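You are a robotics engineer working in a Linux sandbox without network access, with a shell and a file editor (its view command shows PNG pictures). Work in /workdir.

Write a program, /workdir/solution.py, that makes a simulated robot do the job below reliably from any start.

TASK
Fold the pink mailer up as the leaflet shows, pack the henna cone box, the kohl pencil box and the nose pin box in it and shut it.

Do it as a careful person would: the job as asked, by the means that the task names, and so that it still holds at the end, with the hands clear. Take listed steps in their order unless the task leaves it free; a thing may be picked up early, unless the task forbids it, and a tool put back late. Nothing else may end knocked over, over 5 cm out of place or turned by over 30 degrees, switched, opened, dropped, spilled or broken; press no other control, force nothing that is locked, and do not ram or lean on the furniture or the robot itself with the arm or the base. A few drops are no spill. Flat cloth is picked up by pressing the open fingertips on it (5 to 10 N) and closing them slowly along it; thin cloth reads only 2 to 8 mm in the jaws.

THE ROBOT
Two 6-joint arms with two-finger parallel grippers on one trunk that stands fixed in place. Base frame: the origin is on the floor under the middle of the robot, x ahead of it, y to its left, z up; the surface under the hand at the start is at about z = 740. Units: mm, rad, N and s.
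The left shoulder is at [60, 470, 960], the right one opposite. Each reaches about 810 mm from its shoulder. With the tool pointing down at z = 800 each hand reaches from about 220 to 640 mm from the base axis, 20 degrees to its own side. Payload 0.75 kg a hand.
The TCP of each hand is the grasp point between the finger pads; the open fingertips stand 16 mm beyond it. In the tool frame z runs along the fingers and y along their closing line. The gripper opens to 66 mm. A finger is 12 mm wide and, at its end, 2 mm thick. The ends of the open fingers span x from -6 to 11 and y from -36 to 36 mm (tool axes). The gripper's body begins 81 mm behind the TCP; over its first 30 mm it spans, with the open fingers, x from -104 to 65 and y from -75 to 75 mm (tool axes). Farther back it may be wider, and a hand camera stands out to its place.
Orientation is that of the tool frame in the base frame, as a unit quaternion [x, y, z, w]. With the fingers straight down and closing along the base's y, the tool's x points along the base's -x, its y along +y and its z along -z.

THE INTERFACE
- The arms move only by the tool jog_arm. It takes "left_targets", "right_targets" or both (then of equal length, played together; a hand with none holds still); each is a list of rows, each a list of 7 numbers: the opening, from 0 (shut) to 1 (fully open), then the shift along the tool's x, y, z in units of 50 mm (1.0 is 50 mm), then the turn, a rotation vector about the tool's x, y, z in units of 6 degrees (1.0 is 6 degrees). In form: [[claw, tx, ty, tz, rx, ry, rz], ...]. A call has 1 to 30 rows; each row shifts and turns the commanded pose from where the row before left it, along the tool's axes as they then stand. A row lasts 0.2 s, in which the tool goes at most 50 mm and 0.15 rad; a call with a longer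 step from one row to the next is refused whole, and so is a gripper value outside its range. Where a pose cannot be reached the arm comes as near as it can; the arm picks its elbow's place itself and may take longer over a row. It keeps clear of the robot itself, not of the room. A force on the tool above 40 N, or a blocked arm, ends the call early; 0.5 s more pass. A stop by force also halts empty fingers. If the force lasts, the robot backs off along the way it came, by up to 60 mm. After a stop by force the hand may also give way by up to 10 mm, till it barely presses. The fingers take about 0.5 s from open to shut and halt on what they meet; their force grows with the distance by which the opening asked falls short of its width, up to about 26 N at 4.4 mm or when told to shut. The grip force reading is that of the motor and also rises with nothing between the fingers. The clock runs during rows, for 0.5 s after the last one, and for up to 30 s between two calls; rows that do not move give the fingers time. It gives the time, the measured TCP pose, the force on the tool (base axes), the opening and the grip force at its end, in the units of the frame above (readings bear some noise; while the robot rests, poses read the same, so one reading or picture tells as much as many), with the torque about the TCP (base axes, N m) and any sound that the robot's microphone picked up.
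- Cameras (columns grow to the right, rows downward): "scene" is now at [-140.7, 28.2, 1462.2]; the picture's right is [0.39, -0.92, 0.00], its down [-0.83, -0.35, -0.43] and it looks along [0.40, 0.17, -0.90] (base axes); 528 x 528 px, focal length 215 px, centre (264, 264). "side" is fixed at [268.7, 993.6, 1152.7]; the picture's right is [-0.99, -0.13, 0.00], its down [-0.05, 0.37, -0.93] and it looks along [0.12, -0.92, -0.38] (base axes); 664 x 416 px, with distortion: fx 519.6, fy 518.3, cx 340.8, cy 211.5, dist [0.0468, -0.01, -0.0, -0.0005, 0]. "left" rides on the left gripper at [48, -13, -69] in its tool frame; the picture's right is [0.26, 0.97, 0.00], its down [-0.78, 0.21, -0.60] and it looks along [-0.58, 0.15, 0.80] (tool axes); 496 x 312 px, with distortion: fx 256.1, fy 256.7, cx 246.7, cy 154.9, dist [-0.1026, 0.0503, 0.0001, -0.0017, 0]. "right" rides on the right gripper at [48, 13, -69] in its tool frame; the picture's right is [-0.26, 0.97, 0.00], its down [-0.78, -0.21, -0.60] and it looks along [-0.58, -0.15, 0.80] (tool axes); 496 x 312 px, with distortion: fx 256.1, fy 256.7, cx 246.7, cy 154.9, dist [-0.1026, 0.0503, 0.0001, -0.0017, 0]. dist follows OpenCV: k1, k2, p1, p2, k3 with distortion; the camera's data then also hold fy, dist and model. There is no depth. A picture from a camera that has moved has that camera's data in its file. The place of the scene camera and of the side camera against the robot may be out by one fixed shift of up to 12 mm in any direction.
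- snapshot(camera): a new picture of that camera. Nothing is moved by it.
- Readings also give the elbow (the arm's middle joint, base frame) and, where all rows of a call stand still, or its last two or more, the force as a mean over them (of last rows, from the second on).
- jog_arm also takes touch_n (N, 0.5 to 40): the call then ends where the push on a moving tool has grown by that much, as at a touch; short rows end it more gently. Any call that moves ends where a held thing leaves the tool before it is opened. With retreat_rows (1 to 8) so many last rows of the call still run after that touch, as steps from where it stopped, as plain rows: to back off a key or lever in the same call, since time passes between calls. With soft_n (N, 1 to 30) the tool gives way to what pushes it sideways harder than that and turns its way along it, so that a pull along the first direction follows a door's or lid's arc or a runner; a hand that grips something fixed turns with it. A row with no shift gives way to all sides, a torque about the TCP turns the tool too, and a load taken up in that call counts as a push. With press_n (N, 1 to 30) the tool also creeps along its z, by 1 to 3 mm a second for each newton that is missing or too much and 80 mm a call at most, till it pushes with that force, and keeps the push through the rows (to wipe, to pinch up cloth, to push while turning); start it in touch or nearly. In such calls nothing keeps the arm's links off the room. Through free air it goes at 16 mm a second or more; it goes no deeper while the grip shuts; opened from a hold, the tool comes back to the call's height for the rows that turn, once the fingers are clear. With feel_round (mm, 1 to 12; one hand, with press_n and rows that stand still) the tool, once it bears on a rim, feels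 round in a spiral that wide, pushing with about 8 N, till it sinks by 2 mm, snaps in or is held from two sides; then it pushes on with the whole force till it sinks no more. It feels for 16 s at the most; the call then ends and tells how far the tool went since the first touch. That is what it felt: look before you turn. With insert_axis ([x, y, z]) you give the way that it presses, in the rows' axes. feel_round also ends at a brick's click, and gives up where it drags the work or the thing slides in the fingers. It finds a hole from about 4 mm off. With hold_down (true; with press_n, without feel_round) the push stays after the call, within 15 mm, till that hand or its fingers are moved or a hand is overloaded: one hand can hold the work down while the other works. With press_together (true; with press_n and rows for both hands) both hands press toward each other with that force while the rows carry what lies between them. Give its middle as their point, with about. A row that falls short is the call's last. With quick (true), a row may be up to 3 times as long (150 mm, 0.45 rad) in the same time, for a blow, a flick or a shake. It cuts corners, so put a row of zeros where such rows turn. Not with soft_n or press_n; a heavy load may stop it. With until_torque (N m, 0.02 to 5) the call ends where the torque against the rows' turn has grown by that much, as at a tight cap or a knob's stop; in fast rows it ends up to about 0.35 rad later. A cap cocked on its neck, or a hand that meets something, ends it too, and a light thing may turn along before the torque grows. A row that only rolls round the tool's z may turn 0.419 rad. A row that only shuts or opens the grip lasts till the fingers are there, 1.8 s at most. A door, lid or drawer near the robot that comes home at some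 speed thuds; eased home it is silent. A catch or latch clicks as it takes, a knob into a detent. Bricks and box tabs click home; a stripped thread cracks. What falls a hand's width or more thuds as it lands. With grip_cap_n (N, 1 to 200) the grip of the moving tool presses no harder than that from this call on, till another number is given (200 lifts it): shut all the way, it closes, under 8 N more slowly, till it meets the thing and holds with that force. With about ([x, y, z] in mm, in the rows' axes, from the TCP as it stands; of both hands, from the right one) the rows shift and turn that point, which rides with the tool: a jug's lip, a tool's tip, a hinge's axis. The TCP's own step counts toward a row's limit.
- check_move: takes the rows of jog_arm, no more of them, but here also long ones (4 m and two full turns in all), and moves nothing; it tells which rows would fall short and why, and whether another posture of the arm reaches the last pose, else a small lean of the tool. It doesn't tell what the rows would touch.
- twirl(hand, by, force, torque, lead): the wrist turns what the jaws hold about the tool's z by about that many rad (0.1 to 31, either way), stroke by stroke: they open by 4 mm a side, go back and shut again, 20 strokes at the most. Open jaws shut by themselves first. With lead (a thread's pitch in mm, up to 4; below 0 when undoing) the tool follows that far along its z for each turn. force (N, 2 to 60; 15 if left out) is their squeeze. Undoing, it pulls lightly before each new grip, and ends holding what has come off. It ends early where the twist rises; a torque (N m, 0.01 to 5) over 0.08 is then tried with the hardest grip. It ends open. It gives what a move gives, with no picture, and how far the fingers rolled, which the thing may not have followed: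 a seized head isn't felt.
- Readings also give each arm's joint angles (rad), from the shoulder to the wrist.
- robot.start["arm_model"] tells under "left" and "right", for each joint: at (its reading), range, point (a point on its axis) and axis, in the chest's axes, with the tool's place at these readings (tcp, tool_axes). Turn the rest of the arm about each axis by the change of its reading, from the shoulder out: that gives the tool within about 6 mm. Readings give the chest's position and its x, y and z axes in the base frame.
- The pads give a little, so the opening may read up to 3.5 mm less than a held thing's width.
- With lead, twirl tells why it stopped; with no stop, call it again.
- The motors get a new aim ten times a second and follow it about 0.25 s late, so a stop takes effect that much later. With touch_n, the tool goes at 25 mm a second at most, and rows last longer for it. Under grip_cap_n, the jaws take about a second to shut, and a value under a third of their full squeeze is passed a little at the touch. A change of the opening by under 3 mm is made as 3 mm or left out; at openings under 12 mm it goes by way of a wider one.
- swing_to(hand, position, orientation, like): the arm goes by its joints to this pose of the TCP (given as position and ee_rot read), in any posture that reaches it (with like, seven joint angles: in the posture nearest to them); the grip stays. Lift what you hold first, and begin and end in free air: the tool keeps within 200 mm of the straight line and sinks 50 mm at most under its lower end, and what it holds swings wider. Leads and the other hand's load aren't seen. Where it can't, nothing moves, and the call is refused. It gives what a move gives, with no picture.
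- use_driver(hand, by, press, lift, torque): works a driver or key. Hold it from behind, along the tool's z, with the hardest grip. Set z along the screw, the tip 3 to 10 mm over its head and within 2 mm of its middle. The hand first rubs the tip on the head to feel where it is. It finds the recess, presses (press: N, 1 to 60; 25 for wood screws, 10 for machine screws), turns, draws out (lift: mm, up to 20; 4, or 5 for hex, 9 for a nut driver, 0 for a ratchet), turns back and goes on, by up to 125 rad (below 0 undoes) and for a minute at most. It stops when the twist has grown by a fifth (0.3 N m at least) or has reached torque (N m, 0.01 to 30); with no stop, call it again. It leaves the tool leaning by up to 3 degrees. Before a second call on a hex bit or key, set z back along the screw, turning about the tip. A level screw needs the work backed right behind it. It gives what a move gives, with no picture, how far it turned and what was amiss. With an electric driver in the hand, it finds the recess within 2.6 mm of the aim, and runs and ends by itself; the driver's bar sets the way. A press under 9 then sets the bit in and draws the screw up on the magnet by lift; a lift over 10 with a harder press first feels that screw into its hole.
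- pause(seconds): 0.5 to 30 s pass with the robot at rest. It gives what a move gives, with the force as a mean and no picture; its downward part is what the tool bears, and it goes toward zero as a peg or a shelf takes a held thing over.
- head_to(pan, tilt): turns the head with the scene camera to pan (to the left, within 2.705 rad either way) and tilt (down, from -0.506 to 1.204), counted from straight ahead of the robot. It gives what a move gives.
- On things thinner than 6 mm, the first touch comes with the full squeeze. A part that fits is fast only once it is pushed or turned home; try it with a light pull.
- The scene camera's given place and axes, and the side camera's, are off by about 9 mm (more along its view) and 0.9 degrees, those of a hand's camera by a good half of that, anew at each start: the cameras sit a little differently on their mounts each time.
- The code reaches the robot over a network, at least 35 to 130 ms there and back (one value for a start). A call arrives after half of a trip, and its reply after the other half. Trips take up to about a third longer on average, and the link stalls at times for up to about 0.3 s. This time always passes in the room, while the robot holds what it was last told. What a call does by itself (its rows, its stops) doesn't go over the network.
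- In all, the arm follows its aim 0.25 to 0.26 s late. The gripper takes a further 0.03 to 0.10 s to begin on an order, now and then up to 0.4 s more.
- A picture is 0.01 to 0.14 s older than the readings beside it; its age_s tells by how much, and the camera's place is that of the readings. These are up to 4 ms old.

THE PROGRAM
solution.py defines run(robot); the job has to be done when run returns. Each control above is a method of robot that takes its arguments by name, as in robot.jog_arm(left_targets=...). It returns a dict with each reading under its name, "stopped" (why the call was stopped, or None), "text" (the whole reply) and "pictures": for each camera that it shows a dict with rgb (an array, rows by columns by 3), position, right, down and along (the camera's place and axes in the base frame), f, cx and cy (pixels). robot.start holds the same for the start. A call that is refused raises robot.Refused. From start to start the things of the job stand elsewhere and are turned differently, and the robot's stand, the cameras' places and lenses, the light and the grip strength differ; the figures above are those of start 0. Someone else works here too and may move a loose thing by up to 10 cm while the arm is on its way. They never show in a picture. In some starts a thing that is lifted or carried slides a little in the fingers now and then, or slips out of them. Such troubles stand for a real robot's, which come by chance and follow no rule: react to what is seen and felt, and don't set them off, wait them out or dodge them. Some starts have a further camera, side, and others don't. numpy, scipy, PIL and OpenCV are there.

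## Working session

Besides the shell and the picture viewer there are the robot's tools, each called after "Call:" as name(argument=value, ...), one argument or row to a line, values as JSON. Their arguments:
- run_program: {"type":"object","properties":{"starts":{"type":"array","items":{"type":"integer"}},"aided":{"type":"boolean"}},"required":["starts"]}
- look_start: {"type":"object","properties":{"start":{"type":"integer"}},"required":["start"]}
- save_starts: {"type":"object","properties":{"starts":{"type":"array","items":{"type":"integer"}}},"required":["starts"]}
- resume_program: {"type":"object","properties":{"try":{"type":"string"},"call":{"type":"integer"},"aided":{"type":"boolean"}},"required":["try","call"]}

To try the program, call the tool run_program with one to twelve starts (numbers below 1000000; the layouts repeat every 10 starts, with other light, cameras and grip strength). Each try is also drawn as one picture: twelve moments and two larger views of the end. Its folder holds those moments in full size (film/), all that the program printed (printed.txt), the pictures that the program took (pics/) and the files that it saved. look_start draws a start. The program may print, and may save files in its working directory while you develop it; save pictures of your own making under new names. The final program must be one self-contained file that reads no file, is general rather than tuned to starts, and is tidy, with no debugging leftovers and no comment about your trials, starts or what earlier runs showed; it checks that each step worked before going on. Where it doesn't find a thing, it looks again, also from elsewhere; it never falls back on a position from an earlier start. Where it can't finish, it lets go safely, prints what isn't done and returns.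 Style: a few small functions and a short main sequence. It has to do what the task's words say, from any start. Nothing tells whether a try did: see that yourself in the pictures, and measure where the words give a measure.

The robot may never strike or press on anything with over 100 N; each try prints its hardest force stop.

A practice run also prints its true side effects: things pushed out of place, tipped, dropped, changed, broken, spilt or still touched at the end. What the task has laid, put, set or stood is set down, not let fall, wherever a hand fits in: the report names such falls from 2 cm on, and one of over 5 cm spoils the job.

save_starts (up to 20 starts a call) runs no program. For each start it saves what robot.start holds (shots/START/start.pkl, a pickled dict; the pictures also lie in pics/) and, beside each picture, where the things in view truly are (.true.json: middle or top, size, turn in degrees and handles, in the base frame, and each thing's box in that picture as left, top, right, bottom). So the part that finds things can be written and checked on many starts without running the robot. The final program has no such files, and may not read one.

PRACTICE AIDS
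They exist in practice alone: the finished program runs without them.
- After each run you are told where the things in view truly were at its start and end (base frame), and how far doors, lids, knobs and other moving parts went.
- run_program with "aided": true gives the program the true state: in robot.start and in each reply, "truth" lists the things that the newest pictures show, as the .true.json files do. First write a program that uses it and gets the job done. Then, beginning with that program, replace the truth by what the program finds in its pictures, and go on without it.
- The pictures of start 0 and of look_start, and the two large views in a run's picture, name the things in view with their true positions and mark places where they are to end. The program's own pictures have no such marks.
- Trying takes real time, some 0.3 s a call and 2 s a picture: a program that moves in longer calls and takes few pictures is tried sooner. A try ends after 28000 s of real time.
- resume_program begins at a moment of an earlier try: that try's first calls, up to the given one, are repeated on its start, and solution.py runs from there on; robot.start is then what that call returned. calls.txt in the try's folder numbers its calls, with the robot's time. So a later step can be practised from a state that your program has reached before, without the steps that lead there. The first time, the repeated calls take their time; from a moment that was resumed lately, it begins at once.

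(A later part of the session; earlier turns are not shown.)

```bash
cd /workdir && ls && cat core.py
```

```text
__pycache__
ba.pkl
ba.py
cal1.py
clear.py
core.py
dev.py
fing.py
fing2.py
fing3.py
fitk.py
job.py
job_old4.py
lay.py
lg.py
lib0.py
mk.py
montage.py
pics
runs
shots
show.py
solution.py
start0
t1.py
t2.py
t3.py
t4.py
t5.py
t6.py
t7.py
v
import itertools

import cv2
import numpy as np
from scipy.ndimage import map_coordinates
from scipy.optimize import least_squares
from scipy.spatial.transform import Rotation

TABLE = 740.0
CARD = 3.0
JAW = 66.0
TIP = np.array([3.7, 0.0, 16.0])        # middle of the fingertips in the tool frame
SIDE = {'left': 1, 'right': -1}


class Failed(Exception):
    """A step could not be done."""


# ---------------------------------------------------------------- geometry

def unit(a):
    return np.asarray(a, float) / np.linalg.norm(a)


def spin(vector):
    return cv2.Rodrigues(np.asarray(vector, float))[0]


def turn(axis, degrees):
    return spin(unit(axis) * np.radians(degrees))


def rotvec(R):
    return Rotation.from_matrix(R).as_rotvec()


def frame(R=np.eye(3), p=(0, 0, 0)):
    T = np.eye(4)
    T[:3, :3], T[:3, 3] = R, p
    return T


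def flat(x, y, yaw, z=TABLE):
    return frame(turn((0, 0, 1), yaw), (x, y, z))


def carry(T, points):
    return np.asarray(points, float) @ T[:3, :3].T + T[:3, 3]


def nudge(T, x):
    """T shifted by x[:3] and turned by x[3:] (mm at an arm of 200 mm)."""
    return frame(spin(x[3:6] / 200) @ T[:3, :3], T[:3, 3] + x[:3])


def squared(columns):
    U, _, V = np.linalg.svd(np.array(columns, float).T)
    return U @ V


def between(A, B, t):
    R = spin(rotvec(B[:3, :3] @ A[:3, :3].T) * t) @ A[:3, :3]
    return frame(R, A[:3, 3] * (1 - t) + B[:3, 3] * t)


def apart(A, B):
    return np.linalg.norm(A[:3, 3] - B[:3, 3]), np.linalg.norm(rotvec(A[:3, :3] @ B[:3, :3].T))


# ---------------------------------------------------------------- arms

class Arm:
    """One arm: its kinematics, its measured faults and the state of its command."""
    JOINTS = [0, 1, 3, 4, 5, 6]
    LAG = np.array([[-2.5, -5.5, -13, -3, -5.5, -2], [2.5, 0, 2.5, 3, 4.5, 2]]) / 1000
    GIVE = np.array([60, 30, 25, 45, 35, 60]) / 1000
    STIFFNESS = np.array([110, 300, 330, 80, 160, 15]) * 1000.0

    def __init__(self, name, start):
        model, chest = start['arm_model'][name], np.array([0, 0, 960.0])
        self.name, self.side = name, SIDE[name]
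        self.zero = np.array(model['at'])[self.JOINTS]
        self.range = np.array(model['range'])[self.JOINTS]
        self.pivots = np.array(model['point'])[self.JOINTS] + chest
        self.axes = np.array([unit(a) for a in np.array(model['axis'])[self.JOINTS]])
        self.rest = frame(squared(model['tool_axes']), model['tcp'] + chest)
        self.offset = np.zeros(6)           # true joint angles less their readings
        self.mount = None                   # the camera in the tool frame
        self.command = self.zero.copy()     # joint angles last commanded
        self.goal = self.zero.copy()        # joint readings last aimed at
        self.sense = np.zeros(6)            # way in which each joint last moved
        self.load = np.zeros(6)             # what is commanded on top, to push
        self.lag = self.LAG.copy()          # how far each joint trails, going back and going on
        self.run = np.zeros(6)              # how far each joint has gone since it last turned back
        self.opening = JAW
        self.read(start)

    def read(self, reply):
        self.q = np.array(reply[self.name + '_joint angles'])[self.JOINTS]
        self.gap = reply[self.name + '_finger_gap']
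        self.force = np.array(reply[self.name + '_wrist_force'])

    def forward(self, q):
        """Tool frame and Jacobian at these joint angles."""
        R, t, axes, pivots = np.eye(3), np.zeros(3), [], []
        for axis, pivot, angle in zip(self.axes, self.pivots, q - self.zero):
            axes.append(R @ axis)
            pivots.append(R @ pivot + t)
            R = R @ spin(axis * angle)
            t = pivots[-1] - R @ pivot
        T = frame(R, t) @ self.rest
        return T, np.vstack([np.cross(axes, T[:3, 3] - pivots).T, 200 * np.transpose(axes)])

    def tool(self, q):
        return self.forward(q + self.offset)[0]

    def tip(self, q=None):
        """True frame of the fingertips."""
        return self.tool(self.q if q is None else q) @ frame(p=TIP)

    def solve(self, tip, q, anew=0):
        """Joint readings near q that bring the fingertips to this frame, or None.

        With anew (1 or -1), the wrist is bent that way, whatever posture q leads to."""
        want, q = tip @ frame(p=-TIP), q + self.offset
        for _ in range(80):
            T, J = self.forward(q)
            miss = np.r_[want[:3, 3] - T[:3, 3], 200 * rotvec(want[:3, :3] @ T[:3, :3].T)]
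            if np.linalg.norm(miss) < 0.02:
                break
            step = np.linalg.solve(J.T @ J + 9 * np.eye(6), J.T @ miss)
            q = q + step * min(1, 0.3 / np.abs(step).max())
        else:
            return None
        if anew:
            if q[4] * anew < 0:
                q = q * [1, 1, 1, 1, -1, 1] + [0, 0, 0, np.pi, 0, np.pi]
            q = (q + np.pi) % (2 * np.pi) - np.pi
        q = q - self.offset
        low = self.range[:, 0] + [0.05, 0.05, 0.25, 0.05, 0.05, 0.05]
        return q if np.all((q > low) & (q < self.range[:, 1] - 0.05)) else None

    def swing(self, tip):
        """Joint readings, one set a row, that lead to this frame by an even turn of all joints."""
        end = self.solve(tip, self.goal, anew=True)
        if end is None:
            raise Failed(f'the {self.name} hand cannot reach {tip[:3, 3].round()}')
        count = int(np.max(np.abs(end - self.goal) / [0.06, 0.06, 0.07, 0.1, 0.1, 0.12])) + 1
        return [self.goal + (end - self.goal) * k / count for k in range(1, count + 1)]

    def follow(self, tip):
        q = self.solve(tip, self.goal)
        if q is None:
            raise Failed(f'the {self.name} hand cannot reach {tip[:3, 3].round()}')
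        return q

    def pressing(self, tip, force, point=None):
        """The frame to aim at so that the fingers, held up at this frame, push with that force."""
        q = self.follow(tip)
        tool, J = self.forward(q + self.offset)
        lever = (tip[:3, 3] if point is None else point) - tool[:3, 3]
        return self.tip(q + J.T @ np.r_[force, np.cross(lever, force) / 200] / self.STIFFNESS)

    def aim(self, q):
        """Command the joints to q, with their friction and sag allowed for; gives the tool's step."""
        step = np.where(np.abs(q - self.goal) > 3e-4, q - self.goal, 0)
        self.run = np.where(step * self.sense < 0, 0, self.run) + np.abs(step)
        self.sense = np.where(step, np.sign(step), self.sense)
        self.goal = self.goal + step
        wrist = carry(self.forward(self.goal)[0], (0, 0, -200)) - self.pivots[1]
        back, on = self.lag - np.outer([1, 0], [0, 8.8e-5 * np.hypot(*wrist[:2]), 0, 0, 0, 0])
        before = self.forward(self.command)[0]
        self.command = self.goal + (on + back) / 2 + self.sense * (on - back) / 2 + self.load
        return before, self.forward(self.command)[0]

    def rows(self, before, after, count):
        rows = []
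        for k in range(count):
            step = np.linalg.inv(between(before, after, k / count)) @ between(before, after, (k + 1) / count)
            rows.append([self.opening / JAW, *step[:3, 3] / 50, *rotvec(step[:3, :3]) / np.radians(6)])
        return np.array(rows).tolist()

    def learn(self):
        """After a move through free air, take what the joints lack of their goal as lag."""
        for lag, sense in zip(self.lag, (-1, 1)):
            lag += 0.25 * np.clip(self.goal - self.q, -0.006, 0.006) * (self.sense == sense) * (self.run > 0.02)
        self.run[:] = 0

    def trim(self):
        """Set the command to make up for what the joints lack of their goal."""
        miss = self.goal - self.q
        self.load = self.load + np.where(miss * self.sense > 0, miss, 0)
        self.sense = np.where(np.abs(miss) > 0.002, np.sign(miss), self.sense)

    def lose_command(self):
        """After a stop, the command lies where the arm has got to."""
        self.command, self.goal, self.sense = self.q.copy(), self.q.copy(), np.zeros(6)


class Rig:
    """The robot with its two arms."""

    def __init__(self, robot):
        self.robot = robot
        self.left, self.right = self.arms = [Arm(name, robot.start) for name in SIDE]
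        self.heard = ''

    def play(self, rows, **options):
        count = max(len(r) for r in rows.values())
        for arm in rows:
            rows[arm] = rows[arm] + [[arm.opening / JAW] + [0] * 6] * (count - len(rows[arm]))
        for k in range(0, count, 30):
            reply = self.robot.jog_arm(**{arm.name + '_targets': r[k:k + 30] for arm, r in rows.items()}, **options)
            for arm in self.arms:
                arm.read(reply)
            self.reply = reply
            short = [arm for arm in rows if f'{arm.name} hand out of reach' in reply['text']]
            if reply['stopped'] or short:
                for arm in rows:
                    arm.lose_command()
                raise Failed(f"a move was cut short: {reply['stopped'] or [l for l in reply['text'].splitlines() if 'reach' in l]}")

    def step(self, rows, goals, pace=48):
        """Add the rows that take the arms to these joint angles together, by pace mm a row at most."""
        steps = {arm: arm.aim(q) for arm, q in goals.items()}
        count = int(max(max(length / pace, angle / 0.14) for length, angle in (apart(*s) for s in steps.values()))) + 1
        for arm, step in steps.items():
            rows.setdefault(arm, []).extend(arm.rows(*step, count))

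    def move(self, ways, pace=30, free=True, exact=False, loaded=False):
        """Take the arms through their lists of fingertip frames together, by pace mm a row.

        A frame may come paired with the opening that the fingers take on the way to it."""
        rows, here = {}, {arm: arm.tip(arm.goal) for arm in ways}
        for arm in () if loaded else ways:
            arm.load = np.zeros(6)
        for k in range(max(len(way) for way in ways.values())):
            there = {arm: way[min(k, len(way) - 1)] for arm, way in ways.items()}
            for arm in ways:
                if isinstance(there[arm], tuple):
                    there[arm], arm.opening = there[arm]
            spans = [apart(here[arm], there[arm]) for arm in ways]
            count = int(max(max(length / pace, angle / min(0.1, pace / 100)) for length, angle in spans)) + 1
            for t in np.arange(1, count + 1) / count:
                self.step(rows, {arm: arm.follow(between(here[arm], there[arm], t)) for arm in ways}, min(48, 1.5 * pace))
            here = there
        self.play(rows)
        for arm in ways if free else ():
            arm.learn()
        for _ in range(2 if exact else 0):
            off, rows = [arm for arm in ways if apart(arm.tip(), here[arm])[0] > 1.2], {}
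            for arm in off:
                arm.trim()
                self.step(rows, {arm: arm.goal})
            if off:
                self.play(rows)

    def push(self, arm, way, pace=8, stride=2, settle=0):
        """Move against springy card, making up on the way for what the joints give under its load."""
        for part in [way[k:k + stride] for k in range(0, len(way), stride)] + [way[-1:]] * settle:
            self.move({arm: part}, pace, free=False, loaded=True)
            arm.load = np.clip(arm.load + arm.goal - arm.q, -arm.GIVE, arm.GIVE)

    def jump(self, arm, tip, wrist=1):
        """Swing the arm to this frame; its command is then known exactly."""
        q = arm.solve(tip, arm.goal, anew=wrist)
        tool = arm.forward(q)[0]
        arm.read(self.robot.swing_to(hand=arm.name, position=tool[:3, 3].tolist(), like=np.insert(q, 2, 0).tolist(),
                                     orientation=Rotation.from_matrix(tool[:3, :3]).as_quat().tolist()))
        arm.lose_command()
        arm.command, arm.load = q, np.zeros(6)

    def swing(self, tips):
        """Take each arm to its frame through free air, by its joints."""
        rows = {}
        for arm, tip in tips.items():
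            for q in arm.swing(tip):
                self.step(rows, {arm: q})
        self.play(rows)
        for arm in tips:
            arm.learn()

    def grip(self, openings, rows=4, **options):
        for arm, opening in openings.items():
            arm.opening = opening
        self.play({arm: [[arm.opening / JAW] + [0] * 6] * rows for arm in openings}, **options)

    def look(self, camera):
        return Picture(self.robot.snapshot(camera=camera)['pictures'][camera])


def hand(p, point=(0, 0, -1), camera=(-1, 0, 0)):
    """Fingertip frame at p, pointing that way, with the camera towards that side."""
    z = unit(point)
    y = unit(np.cross(z, camera))
    return frame(np.array([np.cross(y, z), y, z]).T, p)


# ---------------------------------------------------------------- pictures

class Picture:
    def __init__(self, data):
        self.data = data
        self.rgb = data['rgb'].astype(np.float32)
        self.place = frame(squared([data['right'], data['down'], data['along']]), data['position'])
        self.light = self.rgb.mean(2)
        self.pink = self.rgb @ np.float32([1, -1.6, 0.6]) / (self.rgb.sum(2) + 30)

    def pixels(self, camera, points):
        """Where points show in the picture, for a camera in that frame; NaN out of view."""
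        seen = (np.asarray(points, float) - camera[:3, 3]) @ camera[:3, :3]
        xy = seen[..., :2] / np.maximum(seen[..., 2:], 1e-3)
        xy[np.linalg.norm(xy, axis=-1) > 2.2] = np.nan
        x, y, d = xy[..., 0], xy[..., 1], self.data
        k1, k2, p1, p2, k3 = d.get('dist', np.zeros(5))
        r2 = x * x + y * y
        s = 1 + r2 * (k1 + r2 * (k2 + r2 * k3))
        return np.stack([d['f'] * (x * s + 2 * p1 * x * y + p2 * (r2 + 2 * x * x)) + d['cx'],
                         d.get('fy', d['f']) * (y * s + p1 * (r2 + 2 * y * y) + 2 * p2 * x * y) + d['cy']], -1)

    def normals(self, camera, points, along, outward):
        """Pixels of edge points, and the picture's directions across the edges, outwards."""
        at = self.pixels(camera, points)
        tangent = self.pixels(camera, points + 0.5 * along) - at
        normal = tangent[:, ::-1] * [1, -1] / (np.linalg.norm(tangent, axis=1, keepdims=True) + 1e-9)
        return at, normal * np.sign(((self.pixels(camera, points + outward) - at) * normal).sum(1))[:, None]


def sample(image, pixels):
    at = np.nan_to_num(pixels, nan=-9) - 0.5
    return map_coordinates(image, [at[..., 1], at[..., 0]], order=1, cval=np.nan)


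def steps_across(image, at, normal, reach, width, valid=None):
    """Place and size of the largest fall of the image along each normal."""
    t = np.arange(-reach - width, reach + width + 0.01, 0.5)
    line, k = at[:, None] + t[:, None] * normal[:, None], int(4 * width)
    values = sample(image, line)
    if valid is not None:
        values[~(sample(valid, line) > 0.5)] = np.nan
    fall = np.nan_to_num(values[:, :-k] - values[:, k:])
    best, size = fall.argmax(1), fall.max(1)
    weight = np.clip(fall - 0.6 * size[:, None], 0, None) * (np.abs(np.arange(fall.shape[1]) - best[:, None]) <= k)
    shift = (weight * t[k // 2:-k // 2]).sum(1) / (weight.sum(1) + 1e-9)
    return at + shift[:, None] * normal, np.where((best > 0) & (best < fall.shape[1] - 1), size, 0)


def finger_edges(gap):
    """Points, directions and outward sides of the fingers' outline, in the tool frame."""
    edges = []
    for s in (1, -1):
        for d in np.linspace(3, 38, 12):
            far, near = np.array([-0.358, s * 0.098, -1]), np.array([0.208, s * 0.416, -1])
            edges.append([(-0.88, s * gap / 2, 16) + d * far, far, (-3, 0, 0)])
            edges.append([(8.71, s * (gap / 2 + 2.71), 16) + d * near, near, (0, 3 * s, 0)])
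        edges += [[(x, s * gap / 2, 16), (1, 0, 0), (0, 0, 3)] for x in np.linspace(1, 6.7, 6)]
    return np.array(edges, float).transpose(1, 0, 2)


def find_mount(pictures, nominal, gap):
    """The camera's frame on the hand, from the outline of the open fingers."""
    picture, edges = pictures[0], finger_edges(gap)
    dark = -np.max([p.light for p in pictures], axis=0)
    soft = cv2.GaussianBlur(np.clip(dark, -110, -60), (0, 0), 2)
    shifts = np.array(list(itertools.product(np.arange(-15, 15.1, 1.5), repeat=3)))
    at, normal = picture.pixels(nominal, edges[0] - shifts[:, None]), picture.normals(nominal, *edges)[1]
    score = np.nansum(sample(soft, at - 4 * normal) - sample(soft, at + 4 * normal), axis=1)
    x = np.r_[shifts[score.argmax()], 0, 0, 0]
    for reach in (8, 4, 2, 2):
        at, normal = picture.normals(nudge(nominal, x), *edges)
        found, size = steps_across(dark, at, normal, reach, 1.5)
        x = least_squares(lambda x: np.r_[
            ((picture.pixels(nudge(nominal, x), edges[0]) - found) * normal).sum(1)[size > 30] / 0.3,
            x[:3] / 5, x[3:] / 1.2], x, loss='soft_l1').x
    return nudge(nominal, x)


# ---------------------------------------------------------------- the flat blank

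HALF_OUTLINE = np.array([
    (285, 0), (285, 67.6), (278.9, 75.3), (269.7, 81.9), (229, 82.3), (229, 87.5), (222, 88), (203.7, 140.6),
    (170.6, 140.8), (164.6, 138.6), (143.3, 123.3), (128.2, 106.9), (123.1, 91.7), (117.7, 94.8), (116, 122.5),
    (101.9, 147.7), (60, 147.7), (58.1, 146), (58.1, 161), (54.1, 163), (51, 230), (40, 230), (38, 232.5),
    (21, 232.5), (19, 230), (-19, 230), (-21, 232.5), (-38, 232.5), (-40, 230), (-51, 230), (-54.1, 163),
    (-58.1, 161), (-58.1, 146), (-60, 147.7), (-101.9, 147.7), (-116, 122.5), (-117.7, 94.8), (-119.6, 94),
    (-119.6, 10), (-110, 5)])
OUTLINE = np.r_[HALF_OUTLINE, HALF_OUTLINE[:0:-1] * [1, -1]]


def outline_edges(polygon, spacing=5):
    edges = []
    for a, b in zip(polygon, np.roll(polygon, -1, 0)):
        count, d = int(np.linalg.norm(b - a) / spacing), unit(b - a)
        if count > 1 and min(abs(a[1]), abs(b[1])) < 232:
            edges += [[(*(a + (b - a) * k / count), CARD), (*d, 0), (d[1], -d[0], 0)] for k in range(1, count)]
    return np.array(edges).transpose(1, 0, 2)


def plan_view(picture, camera, image, z, step=4):
    """The image as seen from above on the level z, and the place of each of its cells."""
    x, y = np.meshgrid(np.arange(100, 800, step), np.arange(-620, 680, step), indexing='ij')
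    places = np.stack([x, y, np.full(x.shape, z)], -1).astype(float)
    return sample(image, picture.pixels(camera, places)), places


def spot_blank(picture):
    """Rough frame of the flat blank in a picture of the scene camera."""
    red, green, blue = picture.rgb.transpose(2, 0, 1)
    bare = np.nanmedian(plan_view(picture, picture.place, np.where(picture.light > 120, picture.pink, np.nan), TABLE)[0])
    pink = (picture.pink > bare + 0.03) & (blue > 0.5 * red) & (green > 0.45 * red) & (picture.light > 80)
    evidence = np.where(pink, 1, np.where(picture.light > 110, -1, 0)).astype(np.float32)
    view, places = plan_view(picture, picture.place, evidence, TABLE + CARD)
    view, best = np.nan_to_num(view), (0, None)
    for yaw in range(-180, 180, 3):
        shape = np.zeros((161, 161), np.float32)
        corners = OUTLINE @ turn((0, 0, 1), yaw)[:2, :2].T / 4 + 80
        cv2.fillPoly(shape, [np.round(corners[:, ::-1]).astype(np.int32)], 1)
        score = cv2.filter2D(view, -1, shape, borderType=cv2.BORDER_CONSTANT) / shape.sum()
        if score.max() > best[0]:
            best = score.max(), flat(*places.reshape(-1, 3)[score.argmax(), :2], yaw)
    return best[1] if best[0] > 0.45 else None


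def blank_edges(picture, camera, reach):
    """Points of the blank's outline, their pixels and normals, for a camera in the blank's frame."""
    points, along, outward = outline_edges(OUTLINE)
    points[((camera[:3, 3] - points) * outward).sum(1) > 0, 2] = CARD / 2
    at, normal = picture.normals(camera, points, along, outward)
    lit = cv2.blur(picture.rgb.max(2), (5, 5)) > 0.4 * np.percentile(picture.rgb.max(2), 80)
    found, size = steps_across(picture.pink, at, normal, reach, 2, lit.astype(np.float32))
    good = size > 0.04
    return points[good], found[good], normal[good]


def misses(picture, camera, points, found, normal):
    return np.nan_to_num(((picture.pixels(camera, points) - found) * normal).sum(1))


def fit_view(picture, camera):
    """Edges of the blank in a hand's picture, starting from a rough camera frame."""
    best = None
    for first in (36, 24, 14):
        fitted = camera
        for reach in (first, 14, 8, 5, 3):
            edges = blank_edges(picture, fitted, reach)
            x = least_squares(lambda x: np.r_[misses(picture, nudge(fitted, x), *edges), 0.05 * x],
                              np.zeros(6), loss='cauchy', f_scale=reach / 5, max_nfev=15).x
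            fitted = nudge(fitted, x)
        close = np.abs(misses(picture, fitted, *edges)) < 0.7
        if best is None or close.sum() > len(best[0]):
            best = [e[close] for e in edges]
    return best


def calibrate(views, blank):
    """Fit the blank's frame and the joint offsets of both arms to (arm, joints, picture) views."""
    edges = [fit_view(picture, np.linalg.inv(blank) @ arm.tool(q) @ arm.mount) for arm, q, picture in views]
    arms = list(dict.fromkeys(view[0] for view in views))

    def placed(x):
        return nudge(blank, np.r_[x[:2], 0, 0, 0, x[2]])

    def residuals(x):
        own, out = dict(zip(arms, x[3:].reshape(-1, 12))), [x[:3] / 20]
        for (arm, q, picture), seen in zip(views, edges):
            tool = arm.forward(q + own[arm][:6] / 200)[0]
            camera = np.linalg.inv(placed(x)) @ tool @ nudge(arm.mount, own[arm][6:])
            out.append(misses(picture, camera, *seen) / 3)
        return np.concatenate(out + [own[arm] / [3, 3, 3, 8, 8, 8, 0.4, 0.4, 0.4, 1, 1, 1] for arm in arms])

    fit = least_squares(residuals, np.zeros(3 + 12 * len(arms)), loss='soft_l1', f_scale=0.5, max_nfev=30)
    for arm, own in zip(arms, fit.x[3:].reshape(-1, 12)):
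        arm.offset, arm.mount = own[:6] / 200, nudge(arm.mount, own[6:])
    return placed(fit.x)


def park(rig, arm):
    return hand((330, arm.side * 330, 980), camera=(-1, 0, 0))


def reachable(arm, tip):
    """The frame, drawn in towards the shoulder as far as is needed."""
    inward = unit([60 - tip[0, 3], 470 * arm.side - tip[1, 3], 0])
    for shift in range(0, 300, 15):
        moved = frame(tip[:3, :3], tip[:3, 3] + shift * inward)
        if arm.solve(moved, arm.goal, anew=True) is not None:
            return moved
    raise Failed('no view of the mailer is within reach')


def survey(rig):
    """Find the flat blank, and calibrate both arms and their cameras on it."""
    for arm in rig.arms:
        rig.jump(arm, park(rig, arm))
    rig.robot.head_to(pan=0.0, tilt=1.0)
    blank = spot_blank(rig.look('scene'))
    if blank is None:
        raise Failed('the mailer is not to be seen')
    views = []
    for arm in rig.arms:
        s, own = arm.side, []
        for p, point, camera in (((70, 90 * s, 210), (-0.3, -0.2 * s, -1), (-1, 0, 0)),
                                 ((-20, 170 * s, 130), (0, -1.0 * s, -1), (-1, 0, 0)),
                                 ((30, 130 * s, 110), (0.4, -0.8 * s, -1), (0, 0, 1)),
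                                 ((20, 120 * s, 110), (0, 0, -1), (-0.3, s, 0)),
                                 ((0, 100 * s, 140), (0.4, 0, -1), (-1, 0, 0))):
            tip = hand(carry(blank, p), point, camera)
            rig.swing({arm: reachable(arm, tip)})
            picture = rig.look(arm.name)
            own.append((arm, arm.q, picture))
        mounts = [np.linalg.inv(arm.tool(q)) @ picture.place for _, q, picture in own]
        nominal = frame(squared(np.mean(mounts, 0)[:3, :3].T), np.mean(mounts, 0)[:3, 3])
        arm.mount = find_mount([view[2] for view in own], nominal, JAW)
        views += own
        rig.swing({arm: park(rig, arm)})
    return calibrate(views, blank)


# ---------------------------------------------------------------- the mailer as it folds

def mailer_panels():
    """Name: (parent, point on the hinge, axis, outline on the flat blank)."""
    def strip(u0, u1, v):
        return [(u0, -v), (u1, -v), (u1, v), (u0, v)]
    panels = {'base': (None, (0, 0), (1, 0), strip(-56.5, 56.5, 98.3)),
              'front': ('base', (-56.5, 0), (0, 1), strip(-119.6, -56.5, 94.9)),
              'back': ('base', (56.5, 0), (0, -1), strip(56.5, 119.6, 94.9)),
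              'lid': ('back', (119.6, 0), (0, -1), strip(119.6, 229.2, 87.5)),
              'flap': ('lid', (229.2, 0), (0, -1), [(229.2, -82.3), (269.7, -81.9), (285, -67.6), (285, 67.6),
                                                    (269.7, 81.9), (229.2, 82.3)])}
    ear = np.array([(60, 94.9), (117.7, 94.9), (116, 122.5), (101.9, 147.7), (60, 147.7)])
    for name, parent, v, outline in (
            ('outer', 'base', 98.3, [(-58.1, 98.3), (58.1, 98.3), (58.1, 161.4), (-58.1, 161.4)]),
            ('top', 'outer', 161.4, [(-55, 161.4), (55, 161.4), (54, 168), (-54, 168)]),
            ('inner', 'top', 168, [(-54, 168), (54, 168), (51, 230.2), (-51, 230.2)]),
            ('front ear', 'front', 94.9, (ear * [-1, 1])[::-1]), ('back ear', 'back', 94.9, ear),
            ('wing', 'lid', 86.9, [(123.1, 86.9), (222, 86.9), (203.7, 140.6), (170.6, 140.8), (143.3, 123.3),
                                   (128.2, 106.9)])):
        for s in (1, -1):
            panels[name, s] = (parent if parent in panels else (parent, s), (0, s * v), (s, 0),
                               (np.array(outline) * [1, s])[::s])
    return panels


PANELS = mailer_panels()


def folded(name, angles):
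    """The frame that takes a panel from the flat blank to its place at these hinge angles."""
    parent, pivot, axis, _ = PANELS[name]
    if parent is None:
        return np.eye(4)
    R, pivot = turn((*axis, 0), angles.get(name, 0)), np.array([*pivot, CARD / 2])
    return folded(parent, angles) @ frame(R, pivot - R @ pivot)
```

```bash
cd /workdir && cat job.py && cat dev.py && cat solution.py && cat mk.py lg.py show.py
```

```text
from core import *

HOME = flat(370, 15, 0)
SIZES = {'henna cone box': (125, 40, 18), 'kohl pencil box': (130, 28, 16), 'nose pin box': (55, 45, 18)}


def above(T, height):
    return frame(p=(0, 0, height)) @ T


def lean(degrees, towards):
    """The way the fingers point when the hand leans by so much towards that compass direction."""
    return -turn((0, 0, 1), towards) @ turn((0, 1, 0), degrees)[:, 2]


def grasps(size):
    """Fingertip frames and widths for taking a box, in its own frame, the most upright first."""
    ways = [(0, size[1]), (180, size[1])] + [(90, size[0]), (270, size[0])] * (size[0] < JAW - 8)
    for along, across in sorted(itertools.product(range(-48, 49, 12), (0, -7, 7)), key=lambda t: abs(t[0]) + 4 * abs(t[1])):
        for yaw, width in ways:
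            R = turn((0, 0, 1), yaw) @ turn((1, 0, 0), across) @ turn((0, 1, 0), along) @ hand((0, 0, 0))[:3, :3]
            yield frame(R, (0, 0, 4 + 5 * np.sin(np.radians(abs(along))) + width / 2 * np.sin(np.radians(abs(across)))) + 5 * R[:, 2] * [1, 1, 0]), width


def within_reach(arm, tip, rise=60):
    q = arm.solve(above(tip, rise), arm.zero, anew=True)
    return q is not None and abs(q[5]) < 2.6 and q[4] > 0.25 and arm.solve(tip, q) is not None


def shift(rig, arm, size, box, places):
    for grasp, width in grasps(size):
        good = [p for p in places if within_reach(arm, p @ grasp)] if within_reach(arm, box @ grasp) else []
        if good:
            break
    else:
        raise Failed('a box is out of reach')
    take, put = box @ grasp, good[0] @ grasp
    rig.grip({arm: min(JAW, width + 20)}, rows=1, grip_cap_n=200)
    rig.swing({arm: above(take, 85)})
    rig.move({arm: [above(take, 25), take]}, pace=12)
    rig.grip({arm: 0}, rows=3, grip_cap_n=7)
    print('grip', arm.gap, width, grasp[:3, 2])
    rig.move({arm: [above(take, 85)]}, pace=15)
    rig.swing({arm: above(put, 85)})
    rig.move({arm: [above(put, 10), put]}, pace=8)
    rig.grip({arm: min(JAW, width + 16)}, rows=3, grip_cap_n=200)
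    rig.move({arm: [above(put, 85)]})


def drag(rig, arm, blank, goal):
    s = arm.side
    press = lambda w: hand((0, 30 * s, w), lean(30, 90 * s), (0, -s, 0))
    rig.grip({arm: JAW}, rows=1)
    rig.swing({arm: blank @ press(70)})
    rig.move({arm: [blank @ press(12)]}, exact=True)
    way = [between(blank, goal, t) @ press(6) for t in np.linspace(0, 1, 12)]
    rig.move({arm: [way[0], arm.pressing(way[0], (0, 0, -12))]}, pace=3, free=False)
    print('press', arm.force)
    rig.move({arm: [arm.pressing(tip, (0, 0, -12)) for tip in way]}, pace=8, free=False)
    print('dragged', arm.force, carry(np.linalg.inv(goal), arm.tip()[:3, 3]))
    rig.move({arm: [goal @ press(20)]}, pace=5, free=False)
    rig.move({arm: [goal @ press(70)]})


# ---------------------------------------------------------------- folding

def by_finger(tip, side, gap=JAW):
    """The hand's frame that puts the finger on that side where the tip frame has the middle."""
    return tip @ frame(p=(0, -np.sign(tip[:3, 1] @ side) * gap / 2, 0))


def crease(u, v, towards):
    """A frame on a crease, with its y pointing out along the panel in that compass direction."""
    return flat(u, v, towards - 90, 0)


def polar(r, degrees, behind=0):
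    """A place in a crease's frame, r along the raised panel and so far behind its middle."""
    return carry(frame(turn((1, 0, 0), degrees), (0, 0, CARD / 2)), (0, r, -behind))


def upright(p, camera, tilt=5.5, gap=JAW, back=0):
    """The hand astride a crease, with its outer fingertip at p; it leans outwards by tilt, and to its camera's side by back."""
    tip = hand(p, lean(tilt, 90), (camera, 0, 0)) @ frame(turn((0, -1, 0), back))
    return by_finger(tip, (0, 1, 0), gap)


def posed(p, tilt, towards, roll=0):
    """The hand leaning by tilt towards a compass direction; unrolled, its camera is on its lower side."""
    R = turn((0, 0, 1), towards) @ turn((0, 1, 0), tilt) @ np.diag([1, -1, -1]) @ turn((0, 0, 1), roll)
    return frame(R, p)


def path(keys, steps):
    """Rows of numbers, with so many more filled in between each and the next."""
    keys = np.array(keys, float)
    return [a + (b - a) * k / steps for a, b in zip(keys, keys[1:]) for k in range(steps)] + [keys[-1]]


def pin(rig, arm, tip, force=24, retreat=90, gap=JAW):
    rig.grip({arm: gap}, rows=1)
    rig.swing({arm: above(tip, retreat)})
    rig.move({arm: [above(tip, 10)]}, exact=True)
    rig.move({arm: [above(tip, 4), arm.pressing(above(tip, 4), (0, 0, -force))]}, pace=3, free=False)
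    arm.pinned = tip
    print('pin', arm.force, arm.tip()[:3, 3] - tip[:3, 3])


def unpin(rig, arm, height=110):
    rig.move({arm: [above(arm.pinned, 14)]}, pace=5, free=False)
    rig.move({arm: [above(arm.pinned, height)]})


def lift_edge(rig, arm, M, r, camera, squeeze=5):
    """Press one finger's pad against the edge of a flat panel and stand the panel up; tells if it held."""
    def at(v, w):
        return M @ upright((0, v, w), camera)
    rig.grip({arm: JAW}, rows=2, grip_cap_n=200)
    rig.swing({arm: at(r + 3, 90)})
    rig.move({arm: [at(r + 3, 9)]})
    for w in (1, 0, -1, -2):
        rig.move({arm: [at(r + 3, w)]}, pace=2, free=False)
        if arm.force[2] > 4.5:
            break
    rig.grip({arm: 0}, rows=3, grip_cap_n=squeeze)
    rig.move({arm: [at(r + 3, 2)]}, pace=1.5, free=False)
    gaps = []
    for first, last, pace in ((3, 9, 1.5), (12, 24, 2), (27, 54, 3)):
        rig.move({arm: [at(*polar(r, a)[1:] + (16 - 2 * squeeze, 0.5)) for a in range(first, last + 1, 3)]}, pace=pace, free=False)
        gaps.append(arm.gap)
    print('lift', w, gaps, arm.force)
    return arm.gap > 0.5


def stand_up(rig, arm, place, r, camera, squeezes=(5, 5, 6, 7)):
    """Stand up the flat panel at this crease of the blank, and leave it between the fingers."""
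    for squeeze in squeezes:
        M = rig.locate() @ place
        if lift_edge(rig, arm, M, r, camera, squeeze):
            return rig.move({arm: [(M @ upright((0, 2, 0.75 * r), camera, gap=28), 28)]}, pace=6, free=False)
    raise Failed('a panel could not be lifted')


def fold_arc(M, r, camera, last, tilt, gap=28):
    def at(a, r):
        return M @ upright(polar(r, a, 2), camera, np.interp(a, (90, 145), (5.5, tilt)), gap)
    there = [at(a, r) for a in (*range(90, last - 5, 15), last)]
    return there, there[-2::-1] + [at(70, r), at(60, r + 35)]


def fold_over(rig, arm, M, r, camera, last, tilt=5.5):
    """Push the panel that stands between the fingers over, and hold it till the crease has set."""
    there, back = fold_arc(M, r, camera, last, tilt)
    rig.push(arm, there, settle=1)
    rig.robot.pause(seconds=4)
    rig.peek('over')
    rig.move({arm: back + [above(back[-1], 30)]}, pace=12, free=False)


def base_pin(s, v=30):
    return posed((50, s * v, 3), 40, 80 * s, 180)


def fold_front(rig):
    L, R = rig.arms
    pin(rig, R, rig.locate() @ base_pin(-1), 26)
    place = crease(-56.5, 20, 180)
    stand_up(rig, L, place, 63.1, -1, (7, 6, 8, 7))
    fold_over(rig, L, rig.locate() @ place, 43, -1, 146)
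    unpin(rig, R, 20)


def behind_ear(s, a, r=42, w=14):
    """The shut hand just behind a front ear that is bent in by the angle a."""
    p = carry(folded(('front ear', s), {'front': 84, ('front ear', s): a}), (-56.5 - w, s * (94.9 + r), -0.5))
    return posed(p, 45, 70 * s, 90 * s)


def fold_front_ear(rig, arm):
    B, s = rig.locate(), arm.side
    rig.grip({arm: 0}, rows=1)
    rig.swing({arm: above(B @ behind_ear(s, -35), 100)})
    rig.move({arm: [B @ behind_ear(s, -35)]})
    rig.move({arm: [B @ behind_ear(s, a) for a in range(-15, 80, 15)]}, pace=10, free=False)
    for aa in ((90, 105), (120, 135), (144, 150)):
        rig.push(arm, [B @ behind_ear(s, a) for a in aa])
        rig.peek('ear', names='front Lfe Rfe')
    rig.robot.pause(seconds=4)
    rig.peek('over')
    rig.move({arm: [B @ behind_ear(s, a) for a in (140, 120, 100, 80, 60)] + [above(B @ behind_ear(s, 50), 90)]}, pace=12, free=False)


def fold_back_ear(rig, arm):
    place = crease(84, 94.9 * arm.side, 90 * arm.side)
    stand_up(rig, arm, place, 52.8, -arm.side)
    fold_over(rig, arm, rig.locate() @ place, 40, -arm.side, 154, 20)


def ears(rig, arm, other):
    pin(rig, other, rig.locate() @ base_pin(other.side, 55), retreat=30 if arm.side > 0 else 110)
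    fold_front_ear(rig, arm)
    rig.peek('front ear')
    fold_back_ear(rig, arm)
    rig.swing({arm: park(rig, arm)})
    unpin(rig, other)


def on_handle(a):
    """The right hand's hold on the right back ear, with the back wall at angle a."""
    return posed(carry(folded('back', {'back': a}), (95.5, -94.9, 34.5)), np.interp(a, (50, 92), (3, 27)), 180, 180)


def middle_pin():
    return posed((-12, 15, 3), 15, 180, 180)


def raise_back(rig):
    L, R = rig.arms
    pin(rig, L, rig.locate() @ middle_pin(), retreat=110)
    B = rig.locate()
    rig.grip({R: 40}, rows=1, grip_cap_n=200)
    rig.swing({R: above(B @ on_handle(0), 70)})
    rig.move({R: [B @ on_handle(0)]}, pace=15, exact=True)
    rig.grip({R: 0}, rows=3)
    rig.peek('handle')
    rig.push(R, [B @ on_handle(a) for a in (10, 20, 30, 40, 50, 58)])
    rig.peek('half')
    R.load[:] = 0
    rig.move({R: [R.pressing(B @ on_handle(60), (-3, 0, -14))]}, pace=3, free=False)
    unpin(rig, L)
    rig.swing({L: park(rig, L)})
    rig.peek('alone')
    rig.move({R: [R.pressing(B @ on_handle(a), (0, 0, -14)) for a in (70, 80, 92)]}, pace=5, free=False)
    rig.move({R: [R.pressing(B @ on_handle(92), (0, 0, -22))]}, pace=3, free=False)


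def on_lid(a, r=125, v=45):
    """The shut left hand against the inside of the lid, which is bent back by the angle a."""
    p = carry(folded('lid', {'back': 91, 'lid': -a}), (119.6 + r, v, CARD + 4))
    return posed(p, np.interp(a, (0, 80), (25, 15)), 160, 0)


def bend_lid_back(rig):
    B, L = rig.locate(), rig.left
    rig.grip({L: 0}, rows=1)
    rig.swing({L: above(B @ on_lid(-12), 20)})
    rig.move({L: [B @ on_lid(a) for a in range(-10, 81, 10)]}, pace=12, free=False)
    rig.robot.pause(seconds=4)
    rig.peek('over')
    rig.move({L: [B @ on_lid(a) for a in range(70, 19, -10)]}, pace=15, free=False)
    rig.swing({L: park(rig, L)})


def side_keys(s):
    """Frames and openings that roll a side wall over, each with the angles of its outer and inner wall."""
    M = crease(0, 98.3 * s, 90 * s)
    keys = [((0, 95, 6), 57, 56, 0, 100), ((0, 72, 2.5), 57, 56, 0, 100), ((0, 58, 3), 57, 56, 3, 125),
            (polar(50, 20, 2), 57, 56, 20, 135), (polar(47, 45, 2), 57, 62, 45, 145), (polar(45, 70, 2), 57, 62, 70, 170),
            (polar(45, 90, 2), 50, 62, 90, 190), (polar(45, 90, 2), 25, 56, 90, 190), (polar(42, 90, 2), 5, 50, 90, 205),
            (polar(30, 90, 2), 0, 42, 90, 225), (polar(21, 90, 2), 0, 27, 90, 248), (polar(19, 90, 2), 0, 10, 90, 270)]
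    return [(M @ upright((x, v, w), -s, t, g, 6), g, o, i) for x, v, w, t, g, o, i in path([(*k[0], *k[1:]) for k in keys], 2)]


def prefold(rig, arm):
    place = crease(0, 164.5 * arm.side, 90 * arm.side)
    stand_up(rig, arm, place, 65.7, -arm.side, (6, 6, 7, 7))
    rig.peek('stood')
    fold_over(rig, arm, rig.locate() @ place, 46, -arm.side, 168, 50)


def roll_side(rig, arm):
    B = rig.locate()
    keys = [(B @ T, g) for T, g, _, _ in side_keys(arm.side)]
    rig.move({arm: keys[:1]})
    rig.move({arm: keys[1:3]}, pace=5, exact=True)
    for k in range(3, len(keys), 2):
        rig.push(arm, keys[k:k + 2], pace=6)
        rig.peek(f'roll{k + 1}', names='Lo Lt Li Ro Rt Ri back front Lfe Lbe Rfe Rbe')
    rig.grip({arm: 0}, rows=4, grip_cap_n=200)
    print(rig.reply['text'][-300:])
from core import *
import pickle
np.set_printoptions(precision=1,suppress=True,linewidth=200)
SHORT={'left':'L','right':'R','front':'F','back':'B','ear':'e','wall':'','outer':'o','inner':'i','top':'t','lid':'lid','wing':'w','tuck':'','flap':'flap'}
N=[0]
def state(rig,tag='',cams=('side',),show=True):
    T={};N[0]+=1
    for c in cams:
        r=rig.robot.snapshot(camera=c)
        for t in r.get('truth',[]): T[t['name']]=t
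        cv2.imwrite(f's{N[0]:03d}_{tag}_{c}.jpg',r['pictures'][c]['rgb'][:,:,::-1])
    A={''.join(SHORT[w] for w in n.split()[2:]):round(t['now']) for n,t in T.items() if 'now' in t and n.startswith('pink')}
    m=T.get('pink mailer',{})
    if show: print(N[0],tag,m.get('centre'),m.get('yaw'),m.get('tilt'),{k:v for k,v in sorted(A.items()) if v},'zero:',','.join(k for k,v in sorted(A.items()) if not v))
    return A,T
def where(rig,B,arm): return carry(np.linalg.inv(B),arm.tip()[:3,3])
def save(rig,**k):
    pickle.dump(({a.name:{n:v for n,v in a.__dict__.items()} for a in rig.arms},k),open('state.pkl','wb'))
def load(robot,path):
    rig=Rig.__new__(Rig);rig.robot=robot;rig.heard='';A,k=pickle.load(open(path,'rb'));rig.arms=[]
    for n in SIDE:
        a=Arm.__new__(Arm);a.load=np.zeros(6);a.lag=Arm.LAG.copy();a.run=np.zeros(6);a.__dict__.update(A[n]);rig.arms.append(a)
    rig.left,rig.right=rig.arms
    return rig,k
def at(B,p,point=(0,0,-1),camera=(-1,0,0),finger=0,gap=JAW):
    T=B@hand(p,point,camera)
    return T@frame(p=(0,-finger*gap/2,0))
def ftip(B,arm,finger=0): return carry(np.linalg.inv(B)@arm.tip(),(0,finger*arm.gap/2,0))
def ang(rig,names,cam='side'):
    r=rig.robot.snapshot(camera=cam)
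    A={''.join(SHORT[w] for w in t['name'].split()[2:]):t['now'] for t in r.get('truth',[]) if 'now' in t and t['name'].startswith('pink')}
    return ' '.join(f'{n}={A.get(n)}' for n in names.split())
def tilt(deg,az):
    """pointing direction: deg from vertical towards azimuth az (deg from +u)"""
    return (np.sin(np.radians(deg))*np.cos(np.radians(az)),np.sin(np.radians(deg))*np.sin(np.radians(az)),-np.cos(np.radians(deg)))

TN={'front wall':'front','back wall':'back','lid':'lid','lid tuck flap':'flap','tuck flap':'flap'}
for w,s_ in (('left',1),('right',-1)):
    TN.update({f'{w} outer wall':('outer',s_),f'{w} wall top':('top',s_),f'{w} inner wall':('inner',s_),f'{w} front ear':('front ear',s_),f'{w} back ear':('back ear',s_),f'{w} lid wing':('wing',s_)})
def short(n): return n if isinstance(n,str) else 'LR'[n[1]<0]+''.join(w[0] for w in n[0].split())
def truth(rig,cams=('side',),tag=None):
    T={}
    for c in cams:
        r=rig.robot.snapshot(camera=c)
        for t in r.get('truth',[]): T[t['name']]=t
        if tag and c==cams[0]: N[0]+=1;cv2.imwrite(f's{N[0]:03d}_{tag}_{c}.jpg',r['pictures'][c]['rgb'][:,:,::-1])
    A={TN[n[12:]]:t['now'] for n,t in T.items() if 'now' in t and n.startswith('pink')}
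    P,Q=[],[]
    for n,t in T.items():
        if 'now' in t and n.startswith('pink'):
            k=TN[n[12:]];par,piv,ax,out=PANELS[k]
            if par=='base': P.append((*piv,1.5));Q.append(t['pivot'])
    m=T.get('pink mailer');B=None
    if m: P.append((0,0,1.5));Q.append(m['centre'])
    for n,t in T.items():
        if 'now' in t and n.startswith('pink'):
            k=TN[n[12:]];par,piv,ax,out=PANELS[k]
            if par!='base' and par in A and (PANELS[par][0]=='base' or PANELS[par][0] in A):
                pv={'wing':(172.5,piv[1]),'front ear':(-88.7,piv[1]),'back ear':(88.7,piv[1])}.get(k[0],piv)
                if k[0] not in ('wing','front ear','back ear'): P.append(carry(folded(par,A),(*pv,1.5)));Q.append(t['pivot'])
    if len(P)>=2 or m:
        P=np.array(P);Q=np.array(Q);f=least_squares(lambda x:np.r_[(carry(flat(*x),P)-Q)[:,:2].ravel(),(x[2]-m['yaw']-90) if m else 0],[*Q.mean(0)[:2],0]);B=flat(*f.x)
    rig.A,rig.T=A,T
    return B,A
def fmt(A,names=None): return ' '.join(f'{short(k)}={v:.0f}' for k,v in A.items() if (abs(v)>=0.6 if names is None else short(k) in names.split()))
def pose(B): return None if B is None else np.array([*B[:2,3],np.degrees(np.arctan2(B[1,0],B[0,0]))])

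LOG=[]
_play=Rig.play
def _logged(self,rows,**o):
    _play(self,rows,**o)
    for a in rows: LOG.append((a.name,a.command.copy(),a.q.copy(),a.goal.copy(),a.sense.copy(),a.force.copy(),np.array(self.reply[a.name+'_wrist_torque']),a.forward(a.q)[1]))
    pickle.dump(LOG,open('log.pkl','wb'))
Rig.play=_logged

def peek(rig,tag,cams=('side','scene'),names=None):
    B,A=truth(rig,cams,tag);print(f'[{N[0]}]',tag,pose(B),fmt(A,names),'F',*[a.force.round().astype(int) for a in rig.arms],'gap',*[round(a.gap) for a in rig.arms]);return B
Rig.peek=peek

def locate(rig):
    B,A=truth(rig,('side','scene'));return rig.D@B
Rig.locate=locate
def mark(rig,tag):
    B=rig.peek('== '+tag);c=rig.robot.pause(seconds=0.5)['clock']
    pickle.dump(({a.name:dict(a.__dict__) for a in rig.arms},dict(B=rig.D@B,D=rig.D,clock=c)),open(f'state_{tag}.pkl','wb'))
Rig.mark=mark
def resume(robot,run,tag=None):
    import glob
    rig,k=load(robot,glob.glob(f'/workdir/runs/{run}*')[0]+(f'/state_{tag}.pkl' if tag else '/state.pkl'));rig.D=k['D'];return rig
def steps(rig,*fs):
    try:
        for f in fs: f(rig);rig.mark(f.__name__)
    except (Failed,rig.robot.Refused) as e:
        import traceback;print('FAILED',str(e)[:200],[f'{t.name}:{t.lineno}' for t in traceback.extract_tb(e.__traceback__)][1:4]);rig.peek('failed')
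    finally: save(rig,B=rig.locate(),D=rig.D)
import sys; sys.path.insert(0,'/workdir')
from dev import *
from job import *
def run(robot):
    rig=resume(robot,'036','fold_front');L,R=rig.arms
    def ears_l(rig): ears(rig,L,R);rig.swing({R:park(rig,R)})
    def ears_r(rig): ears(rig,R,L)
    def pre_l(rig): prefold(rig,L)
    def roll_l(rig): roll_side(rig,L)
    steps(rig,ears_l,ears_r,raise_back,bend_lid_back,pre_l,roll_l)
import sys,glob,pickle
d=sorted(glob.glob('runs/*'))[-1] if len(sys.argv)<2 else glob.glob(f'runs/{sys.argv[1]}*')[0]
C=[l.split() for l in open(d+'/calls.txt') if l[:1].isdigit()]
for f in glob.glob(d+'/state_*.pkl'):
    c=pickle.load(open(f,'rb'))[1]['clock'];print(d,f.split('state_')[1][:-4],[l[0] for l in C if l[3]=='pause' and abs(float(l[1])-c)<0.11][-1:])
from dev import *
import sys,glob
d=sorted(glob.glob('runs/*'))[-1] if sys.argv[1]=='-' else glob.glob(f'runs/{sys.argv[1]}*')[0]
rig,k=load(None,d+'/state.pkl');B=k['B'];name=sys.argv[2];a=getattr(rig,name);f=float(sys.argv[3])
for n,cmd,q,goal,sense,F,M,J in [l for l in pickle.load(open(d+'/log.pkl','rb')) if l[0]==name][int(sys.argv[4]):]:
    p=lambda q:carry(np.linalg.inv(B)@a.tip(q),(0,f,0))
    print(p(goal),p(q)-p(goal),F,((q-goal)*1000).round().astype(int))
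import sys,glob
from montage import montage
d=sorted(glob.glob('runs/*'))[-1] if len(sys.argv)<2 or sys.argv[1]=='-' else glob.glob(f'runs/{sys.argv[1]}*')[0]
pat=sys.argv[2] if len(sys.argv)>2 else 's*'
f=sorted(glob.glob(f'{d}/{pat}.jpg'))
cols=int(sys.argv[3]) if len(sys.argv)>3 else 3
montage(f,'v/a.png',cols,float(sys.argv[4]) if len(sys.argv)>4 else 0.8);print(d,len(f))
```

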